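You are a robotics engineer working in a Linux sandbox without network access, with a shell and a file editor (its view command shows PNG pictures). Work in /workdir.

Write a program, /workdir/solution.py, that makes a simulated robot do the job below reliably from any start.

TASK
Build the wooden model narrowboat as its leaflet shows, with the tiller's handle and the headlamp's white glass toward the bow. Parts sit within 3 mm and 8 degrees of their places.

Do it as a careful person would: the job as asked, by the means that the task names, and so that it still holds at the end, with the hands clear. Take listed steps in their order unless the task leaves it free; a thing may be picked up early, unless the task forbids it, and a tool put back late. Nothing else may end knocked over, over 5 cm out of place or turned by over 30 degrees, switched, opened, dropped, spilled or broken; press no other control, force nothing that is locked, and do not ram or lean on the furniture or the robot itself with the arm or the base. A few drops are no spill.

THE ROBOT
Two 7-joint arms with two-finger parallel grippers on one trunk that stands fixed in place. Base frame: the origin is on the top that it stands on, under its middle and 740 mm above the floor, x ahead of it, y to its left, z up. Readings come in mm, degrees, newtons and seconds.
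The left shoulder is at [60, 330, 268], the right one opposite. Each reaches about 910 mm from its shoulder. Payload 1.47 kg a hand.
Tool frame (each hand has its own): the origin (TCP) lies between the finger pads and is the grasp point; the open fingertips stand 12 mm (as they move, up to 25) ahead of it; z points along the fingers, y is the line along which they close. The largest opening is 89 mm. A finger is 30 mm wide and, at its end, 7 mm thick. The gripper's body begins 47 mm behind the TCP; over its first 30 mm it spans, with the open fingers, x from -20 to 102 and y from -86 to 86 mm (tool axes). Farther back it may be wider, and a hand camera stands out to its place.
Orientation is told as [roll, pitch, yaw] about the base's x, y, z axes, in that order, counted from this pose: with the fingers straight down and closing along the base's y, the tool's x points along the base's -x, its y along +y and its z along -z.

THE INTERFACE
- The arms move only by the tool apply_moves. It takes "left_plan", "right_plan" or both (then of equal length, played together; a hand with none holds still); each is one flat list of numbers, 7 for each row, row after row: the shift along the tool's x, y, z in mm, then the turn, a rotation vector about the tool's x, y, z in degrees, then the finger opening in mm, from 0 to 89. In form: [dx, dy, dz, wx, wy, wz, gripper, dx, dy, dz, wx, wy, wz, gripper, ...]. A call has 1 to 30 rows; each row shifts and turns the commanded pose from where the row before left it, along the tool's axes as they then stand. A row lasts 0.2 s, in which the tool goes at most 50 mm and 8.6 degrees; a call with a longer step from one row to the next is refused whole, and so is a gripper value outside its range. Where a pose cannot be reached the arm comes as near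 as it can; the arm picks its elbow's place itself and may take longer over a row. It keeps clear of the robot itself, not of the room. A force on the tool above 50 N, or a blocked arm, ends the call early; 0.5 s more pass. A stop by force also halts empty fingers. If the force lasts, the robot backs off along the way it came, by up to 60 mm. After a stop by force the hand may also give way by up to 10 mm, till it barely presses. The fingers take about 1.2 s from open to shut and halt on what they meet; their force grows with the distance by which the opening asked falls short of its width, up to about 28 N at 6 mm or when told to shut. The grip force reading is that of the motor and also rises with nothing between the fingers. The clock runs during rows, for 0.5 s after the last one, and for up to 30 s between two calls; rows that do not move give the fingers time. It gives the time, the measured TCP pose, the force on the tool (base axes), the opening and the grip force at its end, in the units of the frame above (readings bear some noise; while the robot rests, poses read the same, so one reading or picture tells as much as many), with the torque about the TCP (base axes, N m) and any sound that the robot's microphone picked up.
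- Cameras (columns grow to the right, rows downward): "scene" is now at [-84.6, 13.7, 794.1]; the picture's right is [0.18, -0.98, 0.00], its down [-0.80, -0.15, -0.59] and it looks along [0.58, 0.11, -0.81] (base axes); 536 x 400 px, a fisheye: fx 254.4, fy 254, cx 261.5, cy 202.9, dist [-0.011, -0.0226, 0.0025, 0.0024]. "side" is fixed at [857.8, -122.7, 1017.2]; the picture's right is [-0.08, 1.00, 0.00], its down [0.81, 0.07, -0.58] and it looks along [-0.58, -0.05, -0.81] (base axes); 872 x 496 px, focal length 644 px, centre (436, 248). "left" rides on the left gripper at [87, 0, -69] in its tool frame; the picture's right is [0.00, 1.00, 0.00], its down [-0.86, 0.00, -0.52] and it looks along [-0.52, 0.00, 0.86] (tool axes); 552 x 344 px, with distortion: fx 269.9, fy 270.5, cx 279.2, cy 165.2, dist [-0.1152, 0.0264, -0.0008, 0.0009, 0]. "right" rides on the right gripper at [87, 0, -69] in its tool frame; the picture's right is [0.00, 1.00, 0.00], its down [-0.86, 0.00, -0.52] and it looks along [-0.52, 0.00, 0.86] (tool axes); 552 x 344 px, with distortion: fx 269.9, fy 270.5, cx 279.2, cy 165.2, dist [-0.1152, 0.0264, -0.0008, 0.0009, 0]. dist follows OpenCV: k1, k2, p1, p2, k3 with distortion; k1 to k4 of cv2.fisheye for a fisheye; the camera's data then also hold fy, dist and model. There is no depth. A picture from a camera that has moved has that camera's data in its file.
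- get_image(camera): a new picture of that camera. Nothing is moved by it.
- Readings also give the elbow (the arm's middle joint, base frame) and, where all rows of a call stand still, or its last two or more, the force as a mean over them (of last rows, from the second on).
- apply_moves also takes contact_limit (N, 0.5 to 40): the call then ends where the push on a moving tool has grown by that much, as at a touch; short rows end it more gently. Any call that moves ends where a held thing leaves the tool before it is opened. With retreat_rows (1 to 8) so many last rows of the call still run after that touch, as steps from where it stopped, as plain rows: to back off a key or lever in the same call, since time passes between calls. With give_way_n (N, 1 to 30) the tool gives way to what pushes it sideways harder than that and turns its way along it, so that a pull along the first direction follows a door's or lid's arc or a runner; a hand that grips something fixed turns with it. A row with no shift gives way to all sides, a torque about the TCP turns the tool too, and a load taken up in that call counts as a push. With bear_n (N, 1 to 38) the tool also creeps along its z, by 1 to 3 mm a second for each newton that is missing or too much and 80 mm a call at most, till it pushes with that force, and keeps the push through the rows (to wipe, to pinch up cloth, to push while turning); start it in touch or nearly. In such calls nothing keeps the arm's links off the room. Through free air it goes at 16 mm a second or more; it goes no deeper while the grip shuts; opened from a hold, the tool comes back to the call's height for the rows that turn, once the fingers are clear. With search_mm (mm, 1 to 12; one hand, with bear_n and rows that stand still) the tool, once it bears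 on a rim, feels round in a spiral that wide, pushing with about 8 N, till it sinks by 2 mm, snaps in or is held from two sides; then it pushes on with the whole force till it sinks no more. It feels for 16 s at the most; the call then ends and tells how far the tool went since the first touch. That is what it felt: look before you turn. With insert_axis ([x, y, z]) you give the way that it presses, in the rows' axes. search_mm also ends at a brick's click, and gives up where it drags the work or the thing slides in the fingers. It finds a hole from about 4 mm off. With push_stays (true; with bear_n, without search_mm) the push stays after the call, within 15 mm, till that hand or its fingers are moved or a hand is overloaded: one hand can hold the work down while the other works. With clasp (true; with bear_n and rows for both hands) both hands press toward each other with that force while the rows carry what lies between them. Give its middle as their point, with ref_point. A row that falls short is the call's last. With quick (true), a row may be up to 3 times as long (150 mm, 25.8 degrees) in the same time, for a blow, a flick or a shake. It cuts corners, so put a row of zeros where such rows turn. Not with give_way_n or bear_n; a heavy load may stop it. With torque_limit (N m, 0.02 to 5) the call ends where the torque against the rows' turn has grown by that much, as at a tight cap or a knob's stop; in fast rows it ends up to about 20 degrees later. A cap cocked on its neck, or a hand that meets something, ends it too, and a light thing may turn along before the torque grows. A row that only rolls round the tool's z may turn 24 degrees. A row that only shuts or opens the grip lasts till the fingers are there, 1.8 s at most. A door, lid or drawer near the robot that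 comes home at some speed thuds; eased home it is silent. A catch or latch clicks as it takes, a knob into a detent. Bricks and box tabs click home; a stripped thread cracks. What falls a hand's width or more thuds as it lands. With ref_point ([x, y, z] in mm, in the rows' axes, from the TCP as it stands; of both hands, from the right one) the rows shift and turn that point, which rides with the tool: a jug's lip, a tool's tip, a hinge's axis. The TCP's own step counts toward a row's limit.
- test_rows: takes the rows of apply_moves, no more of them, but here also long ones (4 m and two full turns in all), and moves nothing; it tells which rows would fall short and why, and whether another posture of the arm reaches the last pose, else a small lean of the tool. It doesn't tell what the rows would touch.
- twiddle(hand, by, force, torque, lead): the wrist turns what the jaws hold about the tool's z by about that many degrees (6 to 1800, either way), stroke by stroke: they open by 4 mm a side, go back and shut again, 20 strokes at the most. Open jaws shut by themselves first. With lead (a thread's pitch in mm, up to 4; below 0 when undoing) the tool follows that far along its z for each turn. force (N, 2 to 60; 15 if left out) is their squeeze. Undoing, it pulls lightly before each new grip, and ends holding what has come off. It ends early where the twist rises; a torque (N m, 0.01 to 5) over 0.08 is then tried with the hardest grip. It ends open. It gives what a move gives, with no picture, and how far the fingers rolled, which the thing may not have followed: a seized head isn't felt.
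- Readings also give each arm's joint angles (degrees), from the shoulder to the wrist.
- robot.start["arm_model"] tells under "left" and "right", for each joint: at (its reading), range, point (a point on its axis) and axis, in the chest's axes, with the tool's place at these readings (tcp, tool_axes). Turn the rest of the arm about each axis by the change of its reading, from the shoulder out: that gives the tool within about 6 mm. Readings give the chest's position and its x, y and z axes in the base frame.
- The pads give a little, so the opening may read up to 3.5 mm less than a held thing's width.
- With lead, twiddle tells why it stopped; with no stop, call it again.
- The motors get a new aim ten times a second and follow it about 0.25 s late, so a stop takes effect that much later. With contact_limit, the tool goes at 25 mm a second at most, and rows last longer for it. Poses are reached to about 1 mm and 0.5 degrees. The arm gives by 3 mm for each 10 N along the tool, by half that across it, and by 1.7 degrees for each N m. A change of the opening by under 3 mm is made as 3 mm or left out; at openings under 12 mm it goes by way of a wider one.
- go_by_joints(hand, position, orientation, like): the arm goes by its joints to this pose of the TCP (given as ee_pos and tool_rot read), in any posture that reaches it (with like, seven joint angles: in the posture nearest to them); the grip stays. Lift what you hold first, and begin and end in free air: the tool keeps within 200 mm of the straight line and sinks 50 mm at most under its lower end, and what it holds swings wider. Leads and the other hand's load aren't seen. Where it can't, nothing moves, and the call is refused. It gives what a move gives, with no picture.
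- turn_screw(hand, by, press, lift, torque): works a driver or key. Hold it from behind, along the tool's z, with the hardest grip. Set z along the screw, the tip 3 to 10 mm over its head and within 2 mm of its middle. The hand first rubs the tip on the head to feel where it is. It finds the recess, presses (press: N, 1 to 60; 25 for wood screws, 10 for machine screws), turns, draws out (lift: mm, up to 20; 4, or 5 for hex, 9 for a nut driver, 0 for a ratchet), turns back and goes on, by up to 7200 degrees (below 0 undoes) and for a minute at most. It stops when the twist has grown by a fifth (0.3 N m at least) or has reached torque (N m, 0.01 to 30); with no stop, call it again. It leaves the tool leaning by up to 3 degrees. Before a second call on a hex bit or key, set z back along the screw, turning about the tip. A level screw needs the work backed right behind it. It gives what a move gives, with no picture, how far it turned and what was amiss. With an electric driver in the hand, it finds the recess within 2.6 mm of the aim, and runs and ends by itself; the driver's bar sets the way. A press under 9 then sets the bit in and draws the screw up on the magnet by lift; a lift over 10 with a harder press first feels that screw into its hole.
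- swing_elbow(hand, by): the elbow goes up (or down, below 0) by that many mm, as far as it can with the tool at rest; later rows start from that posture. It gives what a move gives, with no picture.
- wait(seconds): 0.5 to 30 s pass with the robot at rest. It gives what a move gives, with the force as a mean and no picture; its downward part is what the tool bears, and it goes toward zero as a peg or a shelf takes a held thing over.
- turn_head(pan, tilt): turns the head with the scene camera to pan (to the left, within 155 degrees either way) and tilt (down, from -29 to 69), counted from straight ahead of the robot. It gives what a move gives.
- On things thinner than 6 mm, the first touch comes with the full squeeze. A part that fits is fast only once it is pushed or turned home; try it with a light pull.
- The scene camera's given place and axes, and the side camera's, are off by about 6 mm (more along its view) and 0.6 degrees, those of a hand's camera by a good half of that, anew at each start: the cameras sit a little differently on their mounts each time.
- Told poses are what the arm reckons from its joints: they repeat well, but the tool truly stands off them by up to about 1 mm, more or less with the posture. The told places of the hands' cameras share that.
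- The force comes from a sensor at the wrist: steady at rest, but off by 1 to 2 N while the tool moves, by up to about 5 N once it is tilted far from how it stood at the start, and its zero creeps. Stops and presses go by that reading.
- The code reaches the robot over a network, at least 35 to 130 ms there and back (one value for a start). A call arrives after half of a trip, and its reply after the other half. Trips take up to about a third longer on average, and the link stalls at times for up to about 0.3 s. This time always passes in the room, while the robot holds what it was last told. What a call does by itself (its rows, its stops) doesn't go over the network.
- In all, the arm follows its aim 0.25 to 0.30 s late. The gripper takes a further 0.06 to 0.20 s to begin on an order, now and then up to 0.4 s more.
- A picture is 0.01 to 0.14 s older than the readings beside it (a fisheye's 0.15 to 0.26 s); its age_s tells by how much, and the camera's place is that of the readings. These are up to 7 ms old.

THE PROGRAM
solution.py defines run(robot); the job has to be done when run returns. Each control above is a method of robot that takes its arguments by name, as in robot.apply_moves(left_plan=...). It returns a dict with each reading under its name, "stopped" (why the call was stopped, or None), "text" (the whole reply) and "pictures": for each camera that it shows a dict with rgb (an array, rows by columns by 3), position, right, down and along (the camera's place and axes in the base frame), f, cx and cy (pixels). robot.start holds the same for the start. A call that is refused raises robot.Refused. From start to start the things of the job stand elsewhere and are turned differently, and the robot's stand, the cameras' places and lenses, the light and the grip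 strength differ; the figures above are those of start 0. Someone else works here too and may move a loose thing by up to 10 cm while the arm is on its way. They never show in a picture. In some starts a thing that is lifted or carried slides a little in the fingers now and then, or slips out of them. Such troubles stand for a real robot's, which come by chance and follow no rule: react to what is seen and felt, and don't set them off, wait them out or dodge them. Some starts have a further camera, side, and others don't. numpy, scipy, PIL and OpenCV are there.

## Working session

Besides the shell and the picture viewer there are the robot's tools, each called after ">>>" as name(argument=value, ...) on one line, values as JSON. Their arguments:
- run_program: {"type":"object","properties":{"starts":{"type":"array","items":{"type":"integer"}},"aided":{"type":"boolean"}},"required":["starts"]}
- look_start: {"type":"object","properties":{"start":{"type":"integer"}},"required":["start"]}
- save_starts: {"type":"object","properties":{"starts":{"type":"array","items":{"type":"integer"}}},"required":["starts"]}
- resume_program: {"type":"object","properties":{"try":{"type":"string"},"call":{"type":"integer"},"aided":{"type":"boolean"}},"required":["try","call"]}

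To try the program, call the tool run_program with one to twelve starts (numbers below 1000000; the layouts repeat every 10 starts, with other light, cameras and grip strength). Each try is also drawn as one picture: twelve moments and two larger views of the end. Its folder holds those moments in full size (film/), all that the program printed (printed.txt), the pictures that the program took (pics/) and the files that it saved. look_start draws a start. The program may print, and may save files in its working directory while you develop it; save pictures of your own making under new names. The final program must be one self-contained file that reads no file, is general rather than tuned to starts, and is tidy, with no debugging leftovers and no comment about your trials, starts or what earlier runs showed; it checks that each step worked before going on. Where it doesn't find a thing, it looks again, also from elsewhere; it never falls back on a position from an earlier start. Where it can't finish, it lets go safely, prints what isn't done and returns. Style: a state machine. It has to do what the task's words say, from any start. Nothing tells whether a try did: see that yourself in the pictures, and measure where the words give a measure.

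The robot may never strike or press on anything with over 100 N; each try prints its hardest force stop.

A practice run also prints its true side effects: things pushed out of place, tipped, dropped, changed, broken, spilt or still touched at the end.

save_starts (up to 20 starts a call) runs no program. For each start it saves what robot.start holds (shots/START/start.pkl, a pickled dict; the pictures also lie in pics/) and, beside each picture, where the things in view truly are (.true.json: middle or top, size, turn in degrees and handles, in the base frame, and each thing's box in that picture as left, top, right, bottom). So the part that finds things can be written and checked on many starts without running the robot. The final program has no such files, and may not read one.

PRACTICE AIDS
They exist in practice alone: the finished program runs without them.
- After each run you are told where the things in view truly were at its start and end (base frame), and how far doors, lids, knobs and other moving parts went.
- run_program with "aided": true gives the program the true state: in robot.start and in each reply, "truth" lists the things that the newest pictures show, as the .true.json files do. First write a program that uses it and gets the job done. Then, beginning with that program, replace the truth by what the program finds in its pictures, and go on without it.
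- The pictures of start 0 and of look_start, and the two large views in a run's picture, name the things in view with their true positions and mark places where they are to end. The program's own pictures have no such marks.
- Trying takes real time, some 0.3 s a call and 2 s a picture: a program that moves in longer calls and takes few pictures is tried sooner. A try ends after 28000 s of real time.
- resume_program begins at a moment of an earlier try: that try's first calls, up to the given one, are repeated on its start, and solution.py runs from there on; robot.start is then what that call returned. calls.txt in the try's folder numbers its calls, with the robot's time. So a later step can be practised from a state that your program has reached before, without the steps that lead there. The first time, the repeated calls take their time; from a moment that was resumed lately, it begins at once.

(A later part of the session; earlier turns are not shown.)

```bash
cd /workdir && wc -l src/* && cat src/h_job.py
```

```text
   217 src/a_geometry.py
   201 src/b_kit.py
   211 src/c_vision.py
   257 src/c_vision2.py
   152 src/d_body.py
   299 src/e_motion.py
   223 src/f_bench.py
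   312 src/g_grasp.py
   384 src/h_job.py
  2256 total


# ---------------------------------------------------------------- the job

ATTEMPTS = 8  # for each step
INSERTIONS = 3  # for each time that a part is taken


class State(enum.Enum):
    (SURVEY, CHOOSE, SEARCH, PLAN, APPROACH, GRASP, CARRY, ALIGN, INSERT, SET_DOWN, RELEASE, CHECK, RECOVER,
     REVIEW, FINISH, DONE) = range(16)


def same_spin(kind, pose, like):
    """The pose, with a round part's turn about its own axis taken from another pose."""
    if kind.folds != ROUND:
        return pose
    return frame(pose[:3, 3], (swing(like[:3, 2], pose[:3, 2]) @ like)[:3, :3])


def squared(held, pinch):
    """A part's pose in the tool frame once the pads have shut on it."""
    middle, axis = np.add(pinch.least, pinch.most) / 2, held[:3, :3] @ pinch.axis
    return nudge(held, np.r_[-Y * carry(held, middle), rotvec_of(swing(axis, Y * np.sign(axis[1])))], middle)


def fit_held(kind, view, held, pinch):
    """A held part's pose in the tool frame, and whether it has slid from `held`; None if it is not seen."""
    shape, believed, axes = kind.shape, view.tool @ held, view.tool[:3, :3]
    sight = unit(carry(believed, shape.centre) - view.pose[:3, 3])
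    belief = stiffness((1.5, 1, 1.5), (0.5, 0.8, 0.5), axes) + block_diag(np.outer(sight, sight) / 0.08 ** 2, 0 * axes)
    pose = refine(shape, believed, [view], belief, (), (3, 2, 1.5, 1.5)).pose
    merit = merit_of(shape, pose, [view], ())
    LOG("held", merit, carry(inverse(view.tool) @ pose, shape.centre) - carry(held, shape.centre), rotvec_of(inverse(view.tool) @ pose @ inverse(held)))
    SHOW("held", view, [(shape, pose)])
    return same_spin(kind, inverse(view.tool) @ pose, held), False


class Job:
    """The state machine. Each state is a method that returns the next state."""

    def __init__(self, robot):
        self.robot, self.bench = robot, Bench(robot)
        self.step = self.thing = self.course = None
        self.taken = self.held = None  # the held part's pose in the tool frame: since it last slid, and as last seen
        self.lost_at, self.boat_lost = None, False
        self.views, self.barred = [], []
        self.attempts = collections.Counter()
        self.searches = self.insertions = self.setbacks = self.reviews = 0

    @property
    def kind(self):
        return STEPS[self.step][0]

    @property
    def arm(self):
        return self.bench.active

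    def run(self, state=State.SURVEY):
        while state is not State.DONE:
            state = self.advance(state)

    def advance(self, state):
        try:
            return getattr(self, state.name.lower())()
        except (Trouble, self.robot.Refused) as trouble:
            print(f"{state.name.lower()}: {trouble}")
            LOG("TROUBLE", trouble)
            return State.FINISH if state in (State.SURVEY, State.RECOVER, State.REVIEW) else State.RECOVER

    # -- finding

    def survey(self):
        bench, views = self.bench, []
        for arm in bench.arms:
            x, y, z = arm.pose[:3, 3]
            arm.slide(frame((min(x, 360), y, max(z, 330)), arm.pose[:3, :3]))
        for arm in bench.arms:
            views += bench.survey(arm, SURVEY)
            bench.find_fixtures([HULL], views)
            bench.calibrate(arm)
            LOG("calibrated", arm.hand, bench.cameras[arm].offset, bench.hull.pose)
        bench.find_fixtures(FIXTURES, views)
        bench.take_stock(views)
        for thing in bench.loose:
            if thing.kind is ROOF:
                rest = flat(*thing.pose[:2, 3], yaw_of(thing.pose))
                bench.holders = moved([block(170, 62, 0, REST_HEIGHT, PINE)], rest)
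        LOG("stock", len(bench.things()), "missing", bench.missing())
        return State.CHOOSE

    def open_steps(self):
        """The steps that are left and whose seat is there."""
        seated = self.bench.seated
        return [step for step, (_, _, level) in enumerate(STEPS) if step not in seated and self.attempts[step] < ATTEMPTS
                and all(earlier in seated for earlier in range(step) if STEPS[earlier][2] < level)]

    def choose(self):
        if not self.open_steps():
            return State.REVIEW
        self.step = self.open_steps()[0]
        if self.boat_lost or self.bench.missing():
            return State.SEARCH
        self.attempts[self.step] += 1
        things = [thing for thing in self.bench.loose if thing.kind is self.kind]
        if not things:
            return State.CHOOSE
        self.thing = self.thing if self.thing in things else things[0]
        return State.CHOOSE if self.accept() else State.PLAN

    def search(self):
        bench = self.bench
        if self.lost_at is not None and not self.boat_lost:
            spot, self.lost_at = self.lost_at * [1, 1, 0], None
            bench.take_stock(list(bench.circle(spot, 300, 2)))
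        else:
            self.searches += 1
            places = (SURVEY, SECOND_SURVEY)[self.searches % 2]
            views = [view for arm in (self.arm, self.arm.mate) for view in bench.survey(arm, places)]
            bench.find_fixtures(FIXTURES, views)
            self.boat_lost = self.boat_lost and not bench.find_boat(views)
            bench.take_stock(views)
        LOG("stock", bench.loose, "missing", bench.missing())
        if self.searches >= 4:
            if self.boat_lost:
                return State.FINISH
            print("Not found: " + ", ".join(kind.name for kind in bench.missing()))
            bench.elsewhere += bench.missing()
        if not (self.boat_lost or bench.missing()):
            self.searches = 0
        return State.CHOOSE

    def forget(self):
        """Takes the part as lost, near where it was last known."""
        self.bench.loose = [thing for thing in self.bench.loose if thing is not self.thing]
        self.lost_at = self.thing.centre

    def note(self, pose):
        """Takes the part as lying loose in that pose."""
        self.bench.loose = [thing for thing in self.bench.loose if thing is not self.thing]
        self.thing = Thing(self.kind, pose)
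        self.bench.loose.append(self.thing)

    def accept(self):
        """Takes the step as done if its part is in its seat."""
        apart, askew = difference(self.kind, self.thing.pose, self.bench.seat(self.step))
        if apart > 2.8 or askew > 7:
            return False
        self.bench.loose.remove(self.thing)
        self.bench.seated.add(self.step)
        self.bench.place_boat(self.bench.hull.pose)
        self.barred = []
        return True

    # -- taking

    def plan(self):
        seats = [self.bench.seat(self.step) @ spin for spin in self.kind.turns]
        self.course = Planner(self.bench, self.thing, seats, self.barred).plan()
        if self.course is None:
            LOG("no plan", self.thing)
            self.barred = []
            self.forget()
            return State.CHOOSE
        LOG("plan", self.thing, self.course.arm.hand, self.course.cost, "seated" if self.course.seated else "detour", self.course.pinch.width, angle_between((self.course.take.pose @ self.course.hold)[:3, 2], -Z), angle_between((self.course.leave.pose @ self.course.hold)[:3, 2], -Z))
        return State.APPROACH

    def approach(self):
        take, arm = self.course.take, self.course.arm
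        self.bench.use(arm)
        arm.set_grip(take.opening)
        tool = take.pose @ self.course.hold
        if arm.travel(frame(take.way * STAND_OFF) @ tool, take.posture, self.bench.obstacles()):
            return State.GRASP
        self.barred.append((arm, tool))
        return State.CHOOSE

    def sight(self, pose):
        """Takes a picture and returns the loose part's pose near the given one, or None if it is not there."""
        kind, screens = self.kind, solids_of(self.bench.things(self.thing))
        self.views.append(self.bench.snap(self.arm))
        belief = stiffness((4, 4, 0.6), (1.5, 1.5, 6) if kind.small else (0.4, 0.4, 3))
        fit = refine(kind.shape, self.course.take.pose, self.views, belief, screens,
                     (7, 4.5, 3, 2, 1.5, 1.5)[2 * (len(self.views) > 1):], start=pose)
        merit = merit_of(kind.shape, fit.pose, self.views[-1:], screens)
        LOG("sight", merit, fit.support, fit.points, fit.pose, difference(kind, fit.pose, pose))
        SHOW("sight", self.views[-1], [(kind.shape, fit.pose)], screens)
        return same_spin(kind, fit.pose, pose) if merit > (0.3 if len(self.views) == 1 else 0.18) else None

    def grasp(self):
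        arm, course, take = self.arm, self.course, self.course.take
        self.views = []
        pose = self.sight(take.pose)
        if pose is None:
            self.forget()
            return State.CHOOSE
        apart, askew = difference(self.kind, pose, take.pose)
        if apart > 6 or askew > 12:
            self.note(pose)
            return State.CHOOSE
        tool = frame(carry(pose, course.hold[:3, 3]), (rested(self.kind, pose) @ course.hold)[:3, :3])
        self.move(frame(take.way * 35) @ tool)
        if arm.slide(tool, 5, contact_limit=5):
            LOG("touched", gap_between(arm.pose, tool))
            if gap_between(arm.pose, tool)[0] > 3.5:
                self.barred.append((arm, tool))
                raise Trouble(f"the fingers met something at the {self.kind.name}")
            arm.slide(frame(take.way) @ arm.pose)
        last = self.sight(pose)
        if last is None or difference(self.kind, last, pose)[0] > 3:
            raise Trouble(f"the {self.kind.name} is not between the fingers")
        arm.set_grip(0)
        LOG("shut", arm.opening, course.pinch.width, arm.reading("contact_force"))
        if not (arm.opening > 4 if course.pinch.rough else -3.5 < arm.opening - course.pinch.width < 2.5):
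            self.barred.append((arm, tool))
            raise Trouble(f"the fingers did not shut squarely on the {self.kind.name}")
        held = inverse(self.views[-1].tool) @ last
        self.taken = self.held = held if course.pinch.rough else squared(held, course.pinch)
        self.bench.loose.remove(self.thing)
        self.bench.elsewhere.append(self.kind)
        self.insertions = self.setbacks = 0
        arm.load = carry(self.held, self.kind.shape.edge[::4])
        self.move(raised(arm.aim, LIFT), 10)
        return State.CARRY

    def move(self, goal, pace=25.0):
        stopped = self.arm.slide(goal, pace)
        if stopped:
            raise Trouble(f"a move with the {self.kind.name} ended early: {stopped}")

    # -- placing

    def carry(self):
        leave = self.course.leave
        if not self.arm.travel(raised(leave.pose @ self.course.hold, LIFT), leave.posture, self.bench.obstacles()):
            self.barred.append((self.arm, leave.pose @ self.course.hold))
            raise Trouble(f"there was no way to carry the {self.kind.name}")
        return State.ALIGN if self.course.seated else State.SET_DOWN

    def watch(self):
        """Takes a picture and fits how the part sits in the fingers."""
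        view = self.bench.snap(self.arm)
        if self.arm.opening < 4:
            raise Trouble(f"the {self.kind.name} is no longer in the fingers")
        self.held, slid = fit_held(self.kind, view, self.taken, self.course.pinch)
        self.taken = self.held if slid else self.taken
        view.fingers += moved(self.kind.shape.solids, view.tool @ self.held)
        self.views.append(view)

    def track_boat(self):
        if not self.bench.track_boat(self.views, STEPS[self.step][2]):
            self.boat_lost = True
            raise Trouble("the boat is not where it was")

    def home(self, height=0.0):
        """The tool's pose with the held part so high over its seat."""
        part = self.arm.pose @ self.held
        seats = [self.bench.seat(self.step) @ spin for spin in self.kind.turns]
        seat = same_spin(self.kind, min(seats, key=lambda seat: gap_between(seat, part)[1]), part)
        return raised(seat @ inverse(self.held), height)

    def offset(self):
        """Where the held part is from its seat, in the seat's axes."""
        return (inverse(self.bench.seat(self.step)) @ self.arm.pose @ self.held)[:3, 3]

    def align(self):
        self.views, above = [], self.arm.aim
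        for side in () if self.kind.small else (-1, 1):
            asides = (raised(above, 5) @ frame(Y * side * distance) for distance in (65, 45))
            aside = next((pose for pose in asides if self.arm.can_slide(pose, self.bench.obstacles())), None)
            if aside is not None:
                self.move(aside)
                self.watch()
        if not self.views:
            self.watch()
        self.track_boat()
        self.move(self.home(LIFT))
        self.move(self.home(HOVER), 10)
        self.watch()
        self.track_boat()
        return State.INSERT

    def insert(self):
        arm = self.arm
        self.insertions += 1
        self.move(self.home(11), 3)
        LOG("before settle", self.offset())
        arm.settle(self.home(11))
        free = arm.force
        LOG("after settle", self.offset(), gap_between(self.home(), arm.pose)[1])
        arm.slide(self.home(-4), 1.5, contact_limit=6)
        LOG("descended", self.offset(), arm.force - free)
        if self.offset()[2] > 6.5:
            down = (arm.pose[:3, :3].T @ -Z).tolist()
            arm.play([[0, 0, 0, 0, 0, 0, arm.grip]] * 3, bear_n=10, search_mm=4, insert_axis=down)
            LOG("searched", self.offset(), arm.force - free)
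            arm.relax(free)
        if 0.3 < self.offset()[2] <= 6.5:
            arm.slide(raised(arm.aim, -self.offset()[2] - 6), 1.5, contact_limit=14)
            LOG("pushed", self.offset(), arm.force - free)
        if self.offset()[2] < 1.8:
            arm.relax(free)
            return State.RELEASE
        self.move(raised(arm.pose, LIFT - self.offset()[2]), 8)
        if self.insertions >= INSERTIONS:
            raise Trouble(f"the {self.kind.name} does not go in")
        return State.ALIGN

    def set_down(self):
        self.views = []
        self.watch()
        kind, target = self.kind, self.course.leave.pose
        part = self.arm.pose @ self.held
        part = nudge(part, np.r_[0, 0, 0, rotvec_of(swing(part[:3, :3] @ target[2, :3], Z))], kind.shape.centre)
        part[:3, 3] += carry(target, kind.shape.centre) - carry(part, kind.shape.centre)
        tool = part @ inverse(self.held)
        self.move(raised(tool, HOVER))
        self.arm.slide(raised(tool, -4), 2, contact_limit=3.5)
        return State.RELEASE

    def release(self):
        arm, leave = self.arm, self.course.leave
        self.let_go()
        self.move(frame(leave.way * STAND_OFF) @ arm.aim, 8)
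        return State.CHECK

    def let_go(self):
        pose = self.arm.pose @ self.held
        self.arm.set_grip(self.arm.opening + 2 * SLACK)
        self.bench.elsewhere.remove(self.kind)
        self.held, self.arm.load = None, np.zeros((0, 3))
        self.note(pose)

    def check(self):
        bench, kind = self.bench, self.kind
        views = [bench.snap(self.arm)]
        screens = solids_of(bench.things(self.thing))
        fit = refine(kind.shape, self.thing.pose, views, stiffness(1, 3), screens)
        merit = merit_of(kind.shape, fit.pose, views, screens)
        if merit < 0.3:
            LOG("check failed", merit)
            SHOW("check", views[-1], [(kind.shape, fit.pose)], screens)
            self.forget()
            return State.CHOOSE
        self.note(fit.pose)
        if self.course.seated:
            bench.track_boat(views, STEPS[self.step][2], self.thing.solids)
            LOG("check", merit, fit.support, carry(inverse(bench.seat(self.step)), fit.pose[:3, 3]), difference(kind, fit.pose, bench.seat(self.step)))
            self.accept()
        SHOW("check", views[-1], [(kind.shape, fit.pose)], screens)
        return State.CHOOSE

    # -- setbacks and the end

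    def recover(self):
        """Gets the hand free and empty after a setback: a held part goes back to where it was taken."""
        arm = self.arm
        self.setbacks += 1
        if self.held is not None and arm.opening > 4:
            if self.setbacks > 2:
                return State.FINISH
            self.course = dataclasses.replace(self.course, leave=self.course.take, seated=False)
            return State.CARRY
        if self.held is not None:
            self.let_go()
        elif self.course and arm.grip == 0:
            arm.set_grip(max(self.course.take.opening, arm.opening + 2 * SLACK))
        if arm.pose[2, 3] < 150:
            arm.slide(frame(-arm.pose[:3, 2] * STAND_OFF) @ arm.pose, 10)
        if self.thing:
            self.forget()
        return State.CHOOSE

    def review(self):
        return State.FINISH

    def finish(self):
        undone = [kind.name for step, (kind, _, _) in enumerate(STEPS) if step not in self.bench.seated]
        print("Not done: " + ", ".join(undone) if undone else "The narrowboat is built.")
        return State.DONE


def run(robot):
    Job(robot).run()
```

```bash
cd /workdir && cat src/g_grasp.py
```

```text
# ---------------------------------------------------------------- planning how to move a part

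PAD_SETBACK = 1.4  # the pads end this far behind the fingertips
STAND_OFF, LIFT, HOVER = 55.0, 45.0, 14.0
REGRASP = 15.0  # the cost of taking a part once more
SLACK = 4.0  # room between each finger and a part that is let go


@dataclasses.dataclass(eq=False)
class Hold:
    """A way to hold a part."""
    flaw: float
    pinch: Pinch
    tool: np.ndarray  # the tool's pose in the part's frame


@dataclasses.dataclass(eq=False)
class Stop:
    """One end of a plan: where the part is, and how the arm works there."""
    cost: float
    pose: np.ndarray
    opening: float
    way: np.ndarray  # the direction in which the open fingers get clear of the part
    posture: np.ndarray = None


@dataclasses.dataclass(eq=False)
class Plan:
    """How one arm takes a part and where it sets it down."""
    cost: float
    arm: Arm
    hold: Hold
    take: Stop
    leave: Stop

    @property
    def inserted(self):
        """Whether the part goes onto the boat, and not only to a handier place on the table."""
        return self.leave.pose[2, 3] > DECK - 5

    def tool(self, stop):
        return stop.pose @ self.hold.tool


def finger_places(pinch, axes, floors):
    """Yields how poorly and where the tool, turned to `axes` in the part's frame, can grip a pinch.

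    After the best place come others, to either side of it and less deep, for where room is short.
    `floors` lists the planes, as upward direction and level, that the fingertips have to stay above.
    """
    least, most = np.array(pinch.least, float), np.array(pinch.most, float)
    middle, sides = (least + most) / 2, most - least > 1
    patch = np.stack(np.meshgrid(*map(np.linspace, least, most, np.where(sides, 27 // sides.sum() ** 2 + 2, 1))), -1)
    patch = (patch.reshape(-1, 3) - middle) @ axes
    tips = np.mgrid[-16:16.1:1, 0:1, -14:22:0.5].reshape(3, -1).T
    behind = tips[:, None, 2] - PAD_SETBACK - patch[:, 2]
    inside = np.minimum(PAD_HALF_WIDTH - abs(tips[:, None, 0] - patch[:, 0]), np.minimum(behind, PAD_LENGTH - behind))
    covered = np.clip(inside / 3, 0, 1).mean(1)
    span = covered ** (1 / sides.sum()) * np.linalg.norm(most - least)
    half = np.array([PAD_HALF_WIDTH, pinch.width / 2 + 7, 0])
    heights = np.array([(middle + tips @ axes.T) @ up - abs(up @ axes) @ half - level for up, level in floors])
    flaws = 160 / (span + 1e-6) + 10 * (1 - covered) + 0.4 * (np.clip(4.5 - heights, 0, None) ** 2).sum(0)
    flaws[(heights.min(0) < 1) | (span < 3)] = np.inf
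    flaws += 0.1 * abs(tips[:, 0]) + 0.05 * tips[:, 2]
    aside, _, deeper = (tips - tips[flaws.argmin()]).T
    for penalty, allowed in ((0, True), (14, aside >= 5), (14, aside <= -5), (14, deeper <= -10)):
        costs = np.where(allowed, flaws + penalty, np.inf)
        if costs.min() < flaws.min() + 30:
            yield costs.min(), frame(middle + axes @ (tips[costs.argmin()] - Z * tip_reach(pinch.width)), axes)


def floor_under(kind, pose):
    """The plane that a part rests on, in its own frame: upward direction and level."""
    sunk = pose[2, 2] > 0.99 and pose[2, 3] > BOARD_HEIGHT - 3
    return pose[2, :3], 0.0 if sunk else (kind.shape.corners @ pose[2, :3]).min()


def holds(pinches, floors):
    """Yields the ways to hold a part that goes from one floor to another."""
    (up, _), (later_up, _) = floors
    for pinch in pinches:
        if max(abs(pinch.axis @ up), abs(pinch.axis @ later_up)) < 0.45:
            for side, lean in itertools.product((1, -1), range(-75, 76, 15)):
                ahead = carry(turn(pinch.axis * lean), unit(pinch.axis * (up @ pinch.axis) - up))
                if ahead @ later_up < 0.03:
                    axes = np.c_[np.cross(side * pinch.axis, ahead), side * pinch.axis, ahead]
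                    for flaw, tool in finger_places(pinch, axes, floors):
                        yield Hold(5 * pinch.flaw + flaw, pinch, tool)


def rough_pinches(kind, pose):
    """Pinches from all round, square to its faces or not: good enough to bring a part into the open."""
    shape, up = kind.shape, pose[2, :3]
    half = abs(up) * np.ptp(shape.corners @ up) / 2
    for heading in range(0, 180, 15):
        axis, across = (carry(turn(Z * heading), [X, Y]) @ pose[:3, :3])
        points = shape.skin - shape.centre
        reach = points[abs(points @ across) < PAD_HALF_WIDTH + 2] @ axis
        middle = shape.centre + axis * (reach.min() + reach.max()) / 2
        if np.ptp(reach) < WIDEST - 10:
            yield Pinch(axis, np.ptp(reach), middle - half, middle + half, 8, rough=True)


def unhandiness(tool):
    """A cost for how far a tool leans, and for how flat its camera looks at what it holds."""
    elevation = 90 - angle_between(tool[:3, :3] @ CAMERA_PLACE, Z)
    if elevation < 4 and tool[2, 3] > DECK:
        return np.inf
    return (angle_between(tool[:3, 2], -Z) / 17) ** 2 + 0.6 * max(0, 37 - elevation)


def crowding(tools, opening, solids, wanted=6.0):
    """A cost for how little room the hand has in some poses, floors aside; infinite where it would touch."""
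    blades, body = hand_points(round(opening))
    hand, spare, tight = np.vstack([blades, body]), np.repeat([0, 3], [len(blades), len(body)]), []
    for tool in tools:
        points = carry(tool, hand)
        gaps = points[:, 2] - spare
        if gaps.min() < 0.5 or (gaps := clearance(solids, points, 9) - spare).min() < 0.5:
            return np.inf
        tight.append(points[gaps < wanted])
    tight = np.vstack(tight)
    return 1.5 * max(0, wanted - clearance(solids, tight + 3.5 * Z, 9).min()) ** 1.5 if len(tight) else 0.0


def along(tool, way, distances):
    return [frame(way * distance) @ tool for distance in distances]


def cheapest(choices):
    return min(filter(None, choices), key=lambda choice: choice.cost, default=None)


class Site:
    """Poses of a part, all with the same side up, any of which will do as one end of a plan."""

    def __init__(self, shape, poses, judge):
        self.poses, self.stops = poses, {}
        solids = functools.cache(lambda k: moved(shape.solids, poses[k]))
        self.judge = functools.cache(lambda k, hold: judge(poses[k], solids(k), hold))


class Planner:
    """Finds the handiest way to bring a loose part to its seat, or else to where that is possible."""

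    def __init__(self, bench, thing, seat, barred):
        self.bench, self.kind, self.barred = bench, thing.kind, barred
        self.pose = rested(thing.kind, thing.pose)
        self.solids, self.coarse = bench.surroundings(thing), bench.obstacles(thing)
        self.seat = self.target([seat @ spin for spin in self.kind.turns])
        # A square peg also goes in askew, and its part can then be taken again from above.
        self.askew = [self.target([seat @ spin]) for spin in QUARTERS[1:] if self.kind in (TILLER, LAMP)]
        self.reseating = functools.cache(lambda site: self.best(self.source(site.poses[0]), self.seat, patience=1))
        self.known_holds = {}

    def taking(self, pose, own, hold):
        """The Stop for taking the part, whose solids are `own`, and the tool poses that it needs; or None."""
        tool, width = pose @ hold.tool, hold.pinch.width
        path = along(tool, -tool[:3, 2], (0, 18, 36, STAND_OFF))
        for spare, penalty in ((7.5, 0), (4, 6)):
            opening = min(width + 2 * spare, WIDEST)
            cost = penalty + crowding(path, opening, self.solids + own, min(spare, 6))
            if cost < np.inf and (cost := cost + crowding(along(tool, Z, (0, 15, 30)), width, self.solids, 4)) < np.inf:
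                return Stop(cost, pose, opening, -tool[:3, 2]), [path[-1], tool, raised(tool, LIFT)]
        return None

    def leaving(self, pose, own, hold):
        """The same for setting the part down."""
        tool, opening = pose @ hold.tool, hold.pinch.width + 2 * SLACK
        cost = crowding(along(tool, Z, (0, 12, 25)), hold.pinch.width, self.solids)
        for way in (unit(Z - tool[:3, 2]), -tool[:3, 2], Z) if cost < np.inf else ():
            path = along(tool, way, (0, 10, 22, 36, STAND_OFF))
            stop = Stop(cost + crowding(path, opening, self.solids + own, 3.5), pose, opening, way)
            if stop.cost < np.inf:
                return stop, [raised(tool, LIFT), tool, path[-1]]
        return None

    def alike(self, pose):
        """The pose, and the others that an upright round part cannot be told from."""
        upright = self.kind.folds == ROUND and abs(pose[2, 2]) > 0.9999
        return [pose @ spin for spin in self.kind.turns] if upright else [pose]

    def source(self, pose, rough=False):
        return Site(self.kind.shape, [pose] if rough else self.alike(pose), self.taking)

    def target(self, poses):
        return Site(self.kind.shape, poses, self.leaving)

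    def stops(self, arm, site, hold, most, postures):
        """Yields stops at up to so many poses of a site, the likeliest first, in up to so many postures each."""
        tools, tries = np.array(site.poses) @ hold.tool, most + 8
        for k in np.argsort(arm.strains(tools)) if len(tools) > 2 else range(len(tools)):
            barred = any(who is arm and max(gap_between(tools[k], other)) < 8 for who, other in self.barred)
            if most and tries and not barred and site.judge(k, hold):
                stop, path = site.judge(k, hold)
                found = arm.postures(path, self.coarse, stop.opening)[:postures]
                most, tries = most - bool(found), tries - 1
                for cost, posture in found:
                    yield dataclasses.replace(stop, cost=stop.cost + 0.25 * cost, posture=posture)

    def options(self, source, target, pinches):
        """The holds for going from one site to another, each with its least cost, cheapest first."""
        start, end = source.poses[0], target.poses[0]
        floors = floor_under(self.kind, start), floor_under(self.kind, end)
        key = len(pinches), tuple(np.hstack([*floors[0], *floors[1]]).round(2))
        if key not in self.known_holds:
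            self.known_holds[key] = list(holds(pinches, floors))
        options = [(hold.flaw + unhandiness(start @ hold.tool) + unhandiness(end @ hold.tool), hold)
                   for hold in self.known_holds[key]]
        return sorted((option for option in options if option[0] < np.inf), key=lambda option: option[0])

    def best(self, source, target, pinches=None, patience=4):
        """The best plan from one site to another, or None."""
        plans = []
        for least, hold in self.options(source, target, pinches or self.kind.pinches):
            if len(plans) >= patience or any(plan.cost < least + 10 for plan in plans):
                break
            for arm in self.bench.arms:
                key = arm, hold
                for site in source, target:
                    if key not in site.stops and all(end.stops.get(key, True) for end in (source, target)):
                        site.stops[key] = cheapest(self.stops(arm, site, hold, 2, 1))
                take, leave = source.stops.get(key), target.stops.get(key)
                if take and leave:
                    cost = least + take.cost + leave.cost + 2 * (arm is not self.bench.active)
                    plans.append(Plan(cost, arm, hold, take, leave))
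        return cheapest(plans)

    def onto_boat(self, pose, patience):
        """The best plan from a pose to the seat, or failing that askew into it; or None."""
        source = self.source(pose)
        plan = self.best(source, self.seat, patience=patience)
        if plan or pose[2, 2] > 0.99:
            return plan
        return cheapest(dataclasses.replace(plan, cost=plan.cost + REGRASP + self.reseating(site).cost)
                        for site in self.askew
                        if self.reseating(site) and (plan := self.best(source, site, patience=patience)))

    def clearings(self):
        """Open places on the table, the roomiest and handiest first."""
        spots = np.mgrid[120:481:15, -315:316:15, 8:9].reshape(3, -1).T.astype(float)
        room = np.minimum(clearance(self.coarse + TRUNK, spots, 150, -np.inf),
                          clearance(self.bench.background(), spots + 70 * Z, 150, -np.inf))
        columns = np.min([np.linalg.norm(spots - arm.column[0], axis=1) for arm in self.bench.arms], axis=0)
        distance = np.linalg.norm(spots - self.pose[:3, 3], axis=1)
        worth = np.minimum(room, 110) + 0.4 * np.minimum(columns, 290) - 0.03 * distance
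        worth[room < self.kind.shape.radius + 14] = -np.inf
        for _ in range(4):
            if worth.max() > -np.inf:
                spot = spots[worth.argmax()]
                yield spot * [1, 1, 0]
                worth[np.linalg.norm(spots - spot, axis=1) < 110] = -np.inf

    def shifts(self):
        """Yields ways to put the part down elsewhere: its site now, the pinches, and the side that it comes to."""
        kind, sides = self.kind, [Thing(self.kind, rest).pose for rest in self.kind.stands]
        tilts = [min(angle_between(carry(spin, side[2, :3]), self.pose[2, :3]) for spin in kind.turns)
                 for side in sides]
        same = kind.grounded(self.pose) if min(tilts) < 1 else sides[np.argmin(tilts)]
        source = self.source(self.pose)
        yield source, kind.pinches, same
        yield from ((source, kind.pinches, side) for side, tilt in zip(sides, tilts) if tilt > min(tilts))
        yield self.source(self.pose, rough=True), list(rough_pinches(kind, self.pose)), same

    def detour(self):
        """A plan that brings the part to where it can be seated from, or at least into the open; or None."""
        fallback = None
        for source, pinches, side in self.shifts():
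            side = frame(-carry(side, self.kind.shape.centre) * [1, 1, 0]) @ side
            for spot in self.clearings():
                poses = [flat(*spot[:2], heading) @ side for heading in range(0, 360, 30)]
                plan = self.best(source, self.target(poses), pinches, 1)
                if not plan:
                    continue
                fallback = fallback or dataclasses.replace(plan, cost=np.inf)
                sequels = [(sequel.cost, pose) for pose in poses if (sequel := self.onto_boat(pose, 1))]
                for more in (12, 60) if sequels else ():
                    least = min(cost for cost, _ in sequels)
                    handy = self.target([pose for cost, pose in sequels if cost < least + more])
                    if plan := self.best(source, handy, pinches):
                        return dataclasses.replace(plan, cost=plan.cost + REGRASP + least)
        return fallback

    def shorten(self, plan):
        """Chooses the plan's ends so that the part is carried a short way. Returns whether there is a way."""
        arm, hold = plan.arm, plan.hold
        sites = (self.source(plan.take.pose, hold.pinch.rough),
                 self.target([plan.leave.pose @ spin for spin in self.kind.turns[:ROUND if plan.inserted else 1]]))
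        ends = [[stop, *self.stops(arm, site, hold, 10, 3)] for stop, site in zip((plan.take, plan.leave), sites)]

        def effort(pair):
            return pair[0].cost + pair[1].cost + 0.1 * Router.SWEEP @ abs(pair[0].posture - pair[1].posture)

        plan.take, plan.leave = min(itertools.product(*ends), key=effort)
        lifted = arm.chain.solve(raised(plan.tool(plan.take), LIFT), plan.take.posture, rounds=8)[0][0]
        hand = hand_outline(hold.pinch.width, carry(inverse(hold.tool), self.kind.shape.edge[::4]))
        return Router(arm, lifted, plan.leave.posture, self.coarse, hand).route() is not None

    def plan(self):
        with self.bench.planning():
            for _ in range(4):
                plan = self.onto_boat(self.pose, 4)
                if not plan or plan.cost > 130:
                    plan = cheapest([plan, self.detour()])
                if not plan or self.shorten(plan):
                    return plan
                self.barred.append((plan.arm, plan.tool(plan.leave)))
                for site in self.seat, *self.askew:
                    site.stops.clear()
        return None
```

```bash
cd /workdir && cat src/f_bench.py
```

```text
# ---------------------------------------------------------------- the bench

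WALLS = [box((-900, -520), (-1400, 1400), (0, 1500), GREY)] + [  # nothing is known about the room beyond these
    box((-900, 1400), (side * 930, side * 1400), (0, 1500), GREY) for side in (-1, 1)]
# Places to look at from high up, on a hand's own side: x, y, the bearings to try, and the elevation.
SURVEY = ((410, 130, (0, -30), 70), (430, 400, (0, 30, -30), 73),
          (120, 480, (180, 150, -150, 120, -120), 65), (130, 130, (180, 150, -150), 70))
SECOND_SURVEY = ((470, 250, (40, 70, 10), 65), (500, 0, (-20, 0), 60), (300, 560, (90, 60, 120), 70),
                 (40, 460, (-150, 180, -120), 60), (60, 170, (150, 180, 120), 55), (270, 0, (-90, -60, -120), 80))
# Views of the hull that tell how a camera sits: place along the hull, distance, bearing, elevation.
CALIBRATION = ((-130, 190, 0, 80), (-130, 170, -90, 50), (130, 190, 0, 45), (130, 170, 90, 60), (0, 260, 180, 65))


class Bench:
    """The arms, what is known to be on the table, and the looking that keeps this knowledge fresh."""

    def __init__(self, robot):
        self.robot, readings = robot, dict(robot.start)
        self.arms = [Arm(robot, hand, readings) for hand in HANDS]
        self.cameras = {arm: Camera(robot.start["pictures"][arm.hand], arm.pose) for arm in self.arms}
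        for arm, mate in zip(self.arms, self.arms[::-1]):
            arm.mate = mate
        self.active = self.arms[0]
        self.fixtures = {}
        self.loose, self.built, self.holders = [], [], []
        self.seated = set()  # the steps that are done
        self.elsewhere = []  # the kinds of parts that are in a hand, or no longer sought

    # -- what is where

    @property
    def hull(self):
        return self.fixtures[HULL]

    def things(self, without=None):
        return [thing for thing in [*self.fixtures.values(), *self.built, *self.loose] if thing is not without]

    def missing(self):
        known = [thing.kind for thing in self.things()] + self.elsewhere
        return [kind for kind in PARTS if known.count(kind) < kind.count]

    def seat(self, step):
        _, x, z = STEPS[step]
        return self.hull.pose @ frame((x, 0, z))

    def place_boat(self, pose):
        self.fixtures[HULL] = Thing(HULL, pose)
        self.built = [Thing(STEPS[step][0], self.seat(step)) for step in sorted(self.seated)]

    def background(self):
        """Solids that stand for the leaflet and for the other people's things behind it."""
        if LEAFLET not in self.fixtures:
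            return [box((385, 900), (-420, 420), (0, 275), GREY), box((600, 1200), (-450, 450), (0, 600), GREY)]
        foot, wide = self.fixtures[LEAFLET].pose, (-214, 214)
        return moved([Solid(slab((-4, 200), wide, 0), slab((148, 200), wide, 268), GREY),
                      box((200, 700), (-330, 330), (0, 600), GREY), box((145, 700), (-900, 900), (0, 50), GREY)], foot)

    def obstacles(self, without=None):
        """Coarse solids for planning the arms' ways."""
        solids = [thing.bounds for thing in self.things(without) if thing.kind is not LEAFLET]
        return solids + self.holders + self.background() + WALLS

    def surroundings(self, without=None):
        """Fine solids for planning where the fingers go."""
        return solids_of(self.things(without)) + self.holders + self.background() + TRUNK

    # -- taking turns

    @contextlib.contextmanager
    def planning(self):
        """Within this, each arm plans as if its mate were out of the way."""
        for arm in self.arms:
            arm.taken_as_parked = True
        try:
            yield
        finally:
            for arm in self.arms:
                arm.taken_as_parked = False

    def park(self, arm):
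        if gap_between(arm.pose, arm.park_pose)[0] > 10:
            solids = self.obstacles()
            if not (arm.travel(arm.park_pose, PARK_JOINTS, solids) or arm.go(arm.park_pose, solids)):
                raise Trouble(f"the {arm.hand} arm found no way to its resting place")

    def use(self, arm):
        self.park(arm.mate)
        self.active = arm

    # -- looking

    def snap(self, arm):
        arm.rest()
        picture = self.robot.get_image(camera=arm.hand)["pictures"][arm.hand]
        return View(picture, self.cameras[arm], arm.opening)

    def standpoints(self, arm, target, distance, bearings, elevation):
        """The ways in which an arm can look at a place: cost, bearing, pose and posture of each."""
        solids, found = self.obstacles(), []
        screens = TRUNK + (self.background() if LEAFLET in self.fixtures else [])
        with self.planning():
            for bearing in bearings:
                pose = camera_pose(np.array(target, float), distance, bearing, elevation)
                eye = carry(pose, CAMERA_PLACE)
                if cast(screens, eye, unit(target - eye)[None])[0][0] < distance - 25:
                    continue
                postures = arm.postures([pose], solids)
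                if postures and (arm.margins(postures[0][1], solids, arm.outline) > (6, 16, CRUISE + 6)).all():
                    found.append((postures[0][0], bearing, pose, postures[0][1]))
        return sorted(found, key=lambda standpoint: standpoint[0])

    def look(self, arm, target, distance, bearings, elevation):
        """A list with one view of a place from the best of some bearings, or an empty one."""
        self.use(arm)
        for _, _, pose, posture in self.standpoints(arm, target, distance, bearings, elevation):
            if arm.travel(pose, posture, self.obstacles()):
                return [self.snap(arm)]
        return []

    def circle(self, target, distance, count, first=0):
        """Yields views of a place from well different sides, with the arm that gets round it best."""
        def spread(standpoint, taken):
            apart = min((abs((standpoint[1] - other[1] + 180) % 360 - 180) for other in taken), default=110)
            return min(apart, 110) - 0.4 * standpoint[0]

        tours = []
        for arm in self.arms:
            standpoints = []
            for elevation in (56, 72, 42):
                if len(standpoints) < 2 * count:
                    standpoints += self.standpoints(arm, target, distance, range(first, first + 360, 30), elevation)
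            taken, worth = [], 25.0 * (arm is self.active)
            while standpoints and len(taken) < count + 2:
                best = max(range(len(standpoints)), key=lambda k: spread(standpoints[k], taken))
                worth += max(spread(standpoints[best], taken), 5) * (len(taken) < count)
                taken.append(standpoints.pop(best))
            tours.append((worth * bool(taken), arm, sorted(taken[:count], key=lambda s: s[3][6]) + taken[count:]))
        for _, arm, tour in sorted(tours, key=lambda tour: -tour[0]):
            left = count
            for _, _, pose, posture in tour:
                self.use(arm)
                if left and arm.travel(pose, posture, self.obstacles()):
                    left -= 1
                    yield self.snap(arm)
            if left < count:
                return

    def survey(self, arm, places):
        return [view for x, y, bearings, elevation in places for view in self.look(
            arm, np.array([x, arm.side * y, 0]), 430, [arm.side * bearing for bearing in bearings], elevation)]

    def find_fixtures(self, kinds, views):
        for kind in kinds:
            thing = self.fixtures.get(kind) or find_fixture(kind, views, self.things())
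            if thing:
                self.fixtures[kind] = thing

    def track_boat(self, views, level, screens=(), reaches=(7, 4.5, 3, 2, 1.5, 1.5)):
        """Fits the boat to some views, by the pieces that carry the seats on that level."""
        steps = [step for step in self.seated if not STEPS[step][0].small and (
            level < ROOF_TOP or STEPS[step][0] is ROOF)]
        guide = Shape(seated_solids(steps) + hull_solids() * (level < ROOF_TOP), 3, 10)
        screens = [*screens, *solids_of(thing for thing in self.built if thing.kind.small)]
        pose = self.hull.pose
        fit = refine(guide, flat(*pose[:2, 3], yaw_of(pose)), views,
                     stiffness((2, 2, 0.7), (0.2, 0.2, 0.6)), screens, reaches, start=pose)
        LOG("boat", fit.support, fit.points, fit.pose)
        SHOW("boat", views[-1], [(guide, fit.pose)], screens)
        if fit.support > 0.45:
            self.place_boat(fit.pose)
        return fit.support > 0.45

    def find_boat(self, views):
        """Finds the boat anew, with what is built on it."""
        boat = Kind("boat", Shape(HULL.shape.solids + seated_solids(self.seated), 4, 3000), ())
        thing = find_fixture(boat, views, [thing for thing in self.fixtures.values() if thing.kind is not HULL])
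        if thing:
            self.place_boat(thing.pose)
        return bool(thing)

    def calibrate(self, arm):
        """Finds how a hand's camera sits on its mount, from several views of the hull. Returns the views."""
        views = [view for x, distance, bearing, elevation in CALIBRATION for view in self.look(
            arm, carry(self.hull.pose, (x, 0, DECK)), distance, arm.side * bearing + np.array([0, 25, -25]), elevation)]
        if len(views) < 3:
            raise Trouble(f"the {arm.hand} camera got too few views of the hull")
        self.cameras[arm].offset = np.eye(4)
        level = flat(*self.hull.pose[:2, 3], yaw_of(self.hull.pose))
        fit = refine(HULL.shape, level, views, stiffness((8, 8, 0.3), (0.1, 0.1, 2)),
                     reaches=(14, 11, 9, 7, 5, 3, 2, 1.5, 1.5), calibrate=True)
        if fit.support < 0.5:
            raise Trouble(f"the {arm.hand} camera's views of the hull do not agree")
        self.place_boat(fit.pose)
        return views

    def inspect(self, spot, first=0):
        """Looks closely at a place and notes the missing small part that lies there, if one does."""
        kinds, views = [kind for kind in self.missing() if kind.small], []
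        for view in self.circle(spot, 175, 3, first):
            views.append(view)
            remainder = Remainder(view, self.things())
            if len(views) == 1 and all(remainder.denies(kind, spot) for kind in kinds):
                return []
        found = discover(kinds, views, self.things(), spot)[:1] if views else []
        self.loose += [thing for thing in found if thing.merit > 0.4]
        return found

    def take_stock(self, views, visits=14):
        """Notes the missing parts that some views from afar show, going close to each small one."""
        self.loose += discover([kind for kind in self.missing() if not kind.small], views, self.things())
        visited = []
        while len(visited) < visits:
            remainders = [Remainder(view, self.things()) for view in views]
            spots = [(fit - (kind is CHIMNEY) - (spot[0] > 570), spot) for kind in self.missing() if kind.small
                     for fit, _, _, spot in sightings(kind, remainders)
                     if all(np.linalg.norm(spot - other) > 25 for other in visited)]
            if not spots:
                break
            here = self.active.pose[:3, 3]
            visited.append(max(spots, key=lambda pair: pair[0] - np.linalg.norm(pair[1] - here) / 1500)[1])
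            self.inspect(visited[-1])
```

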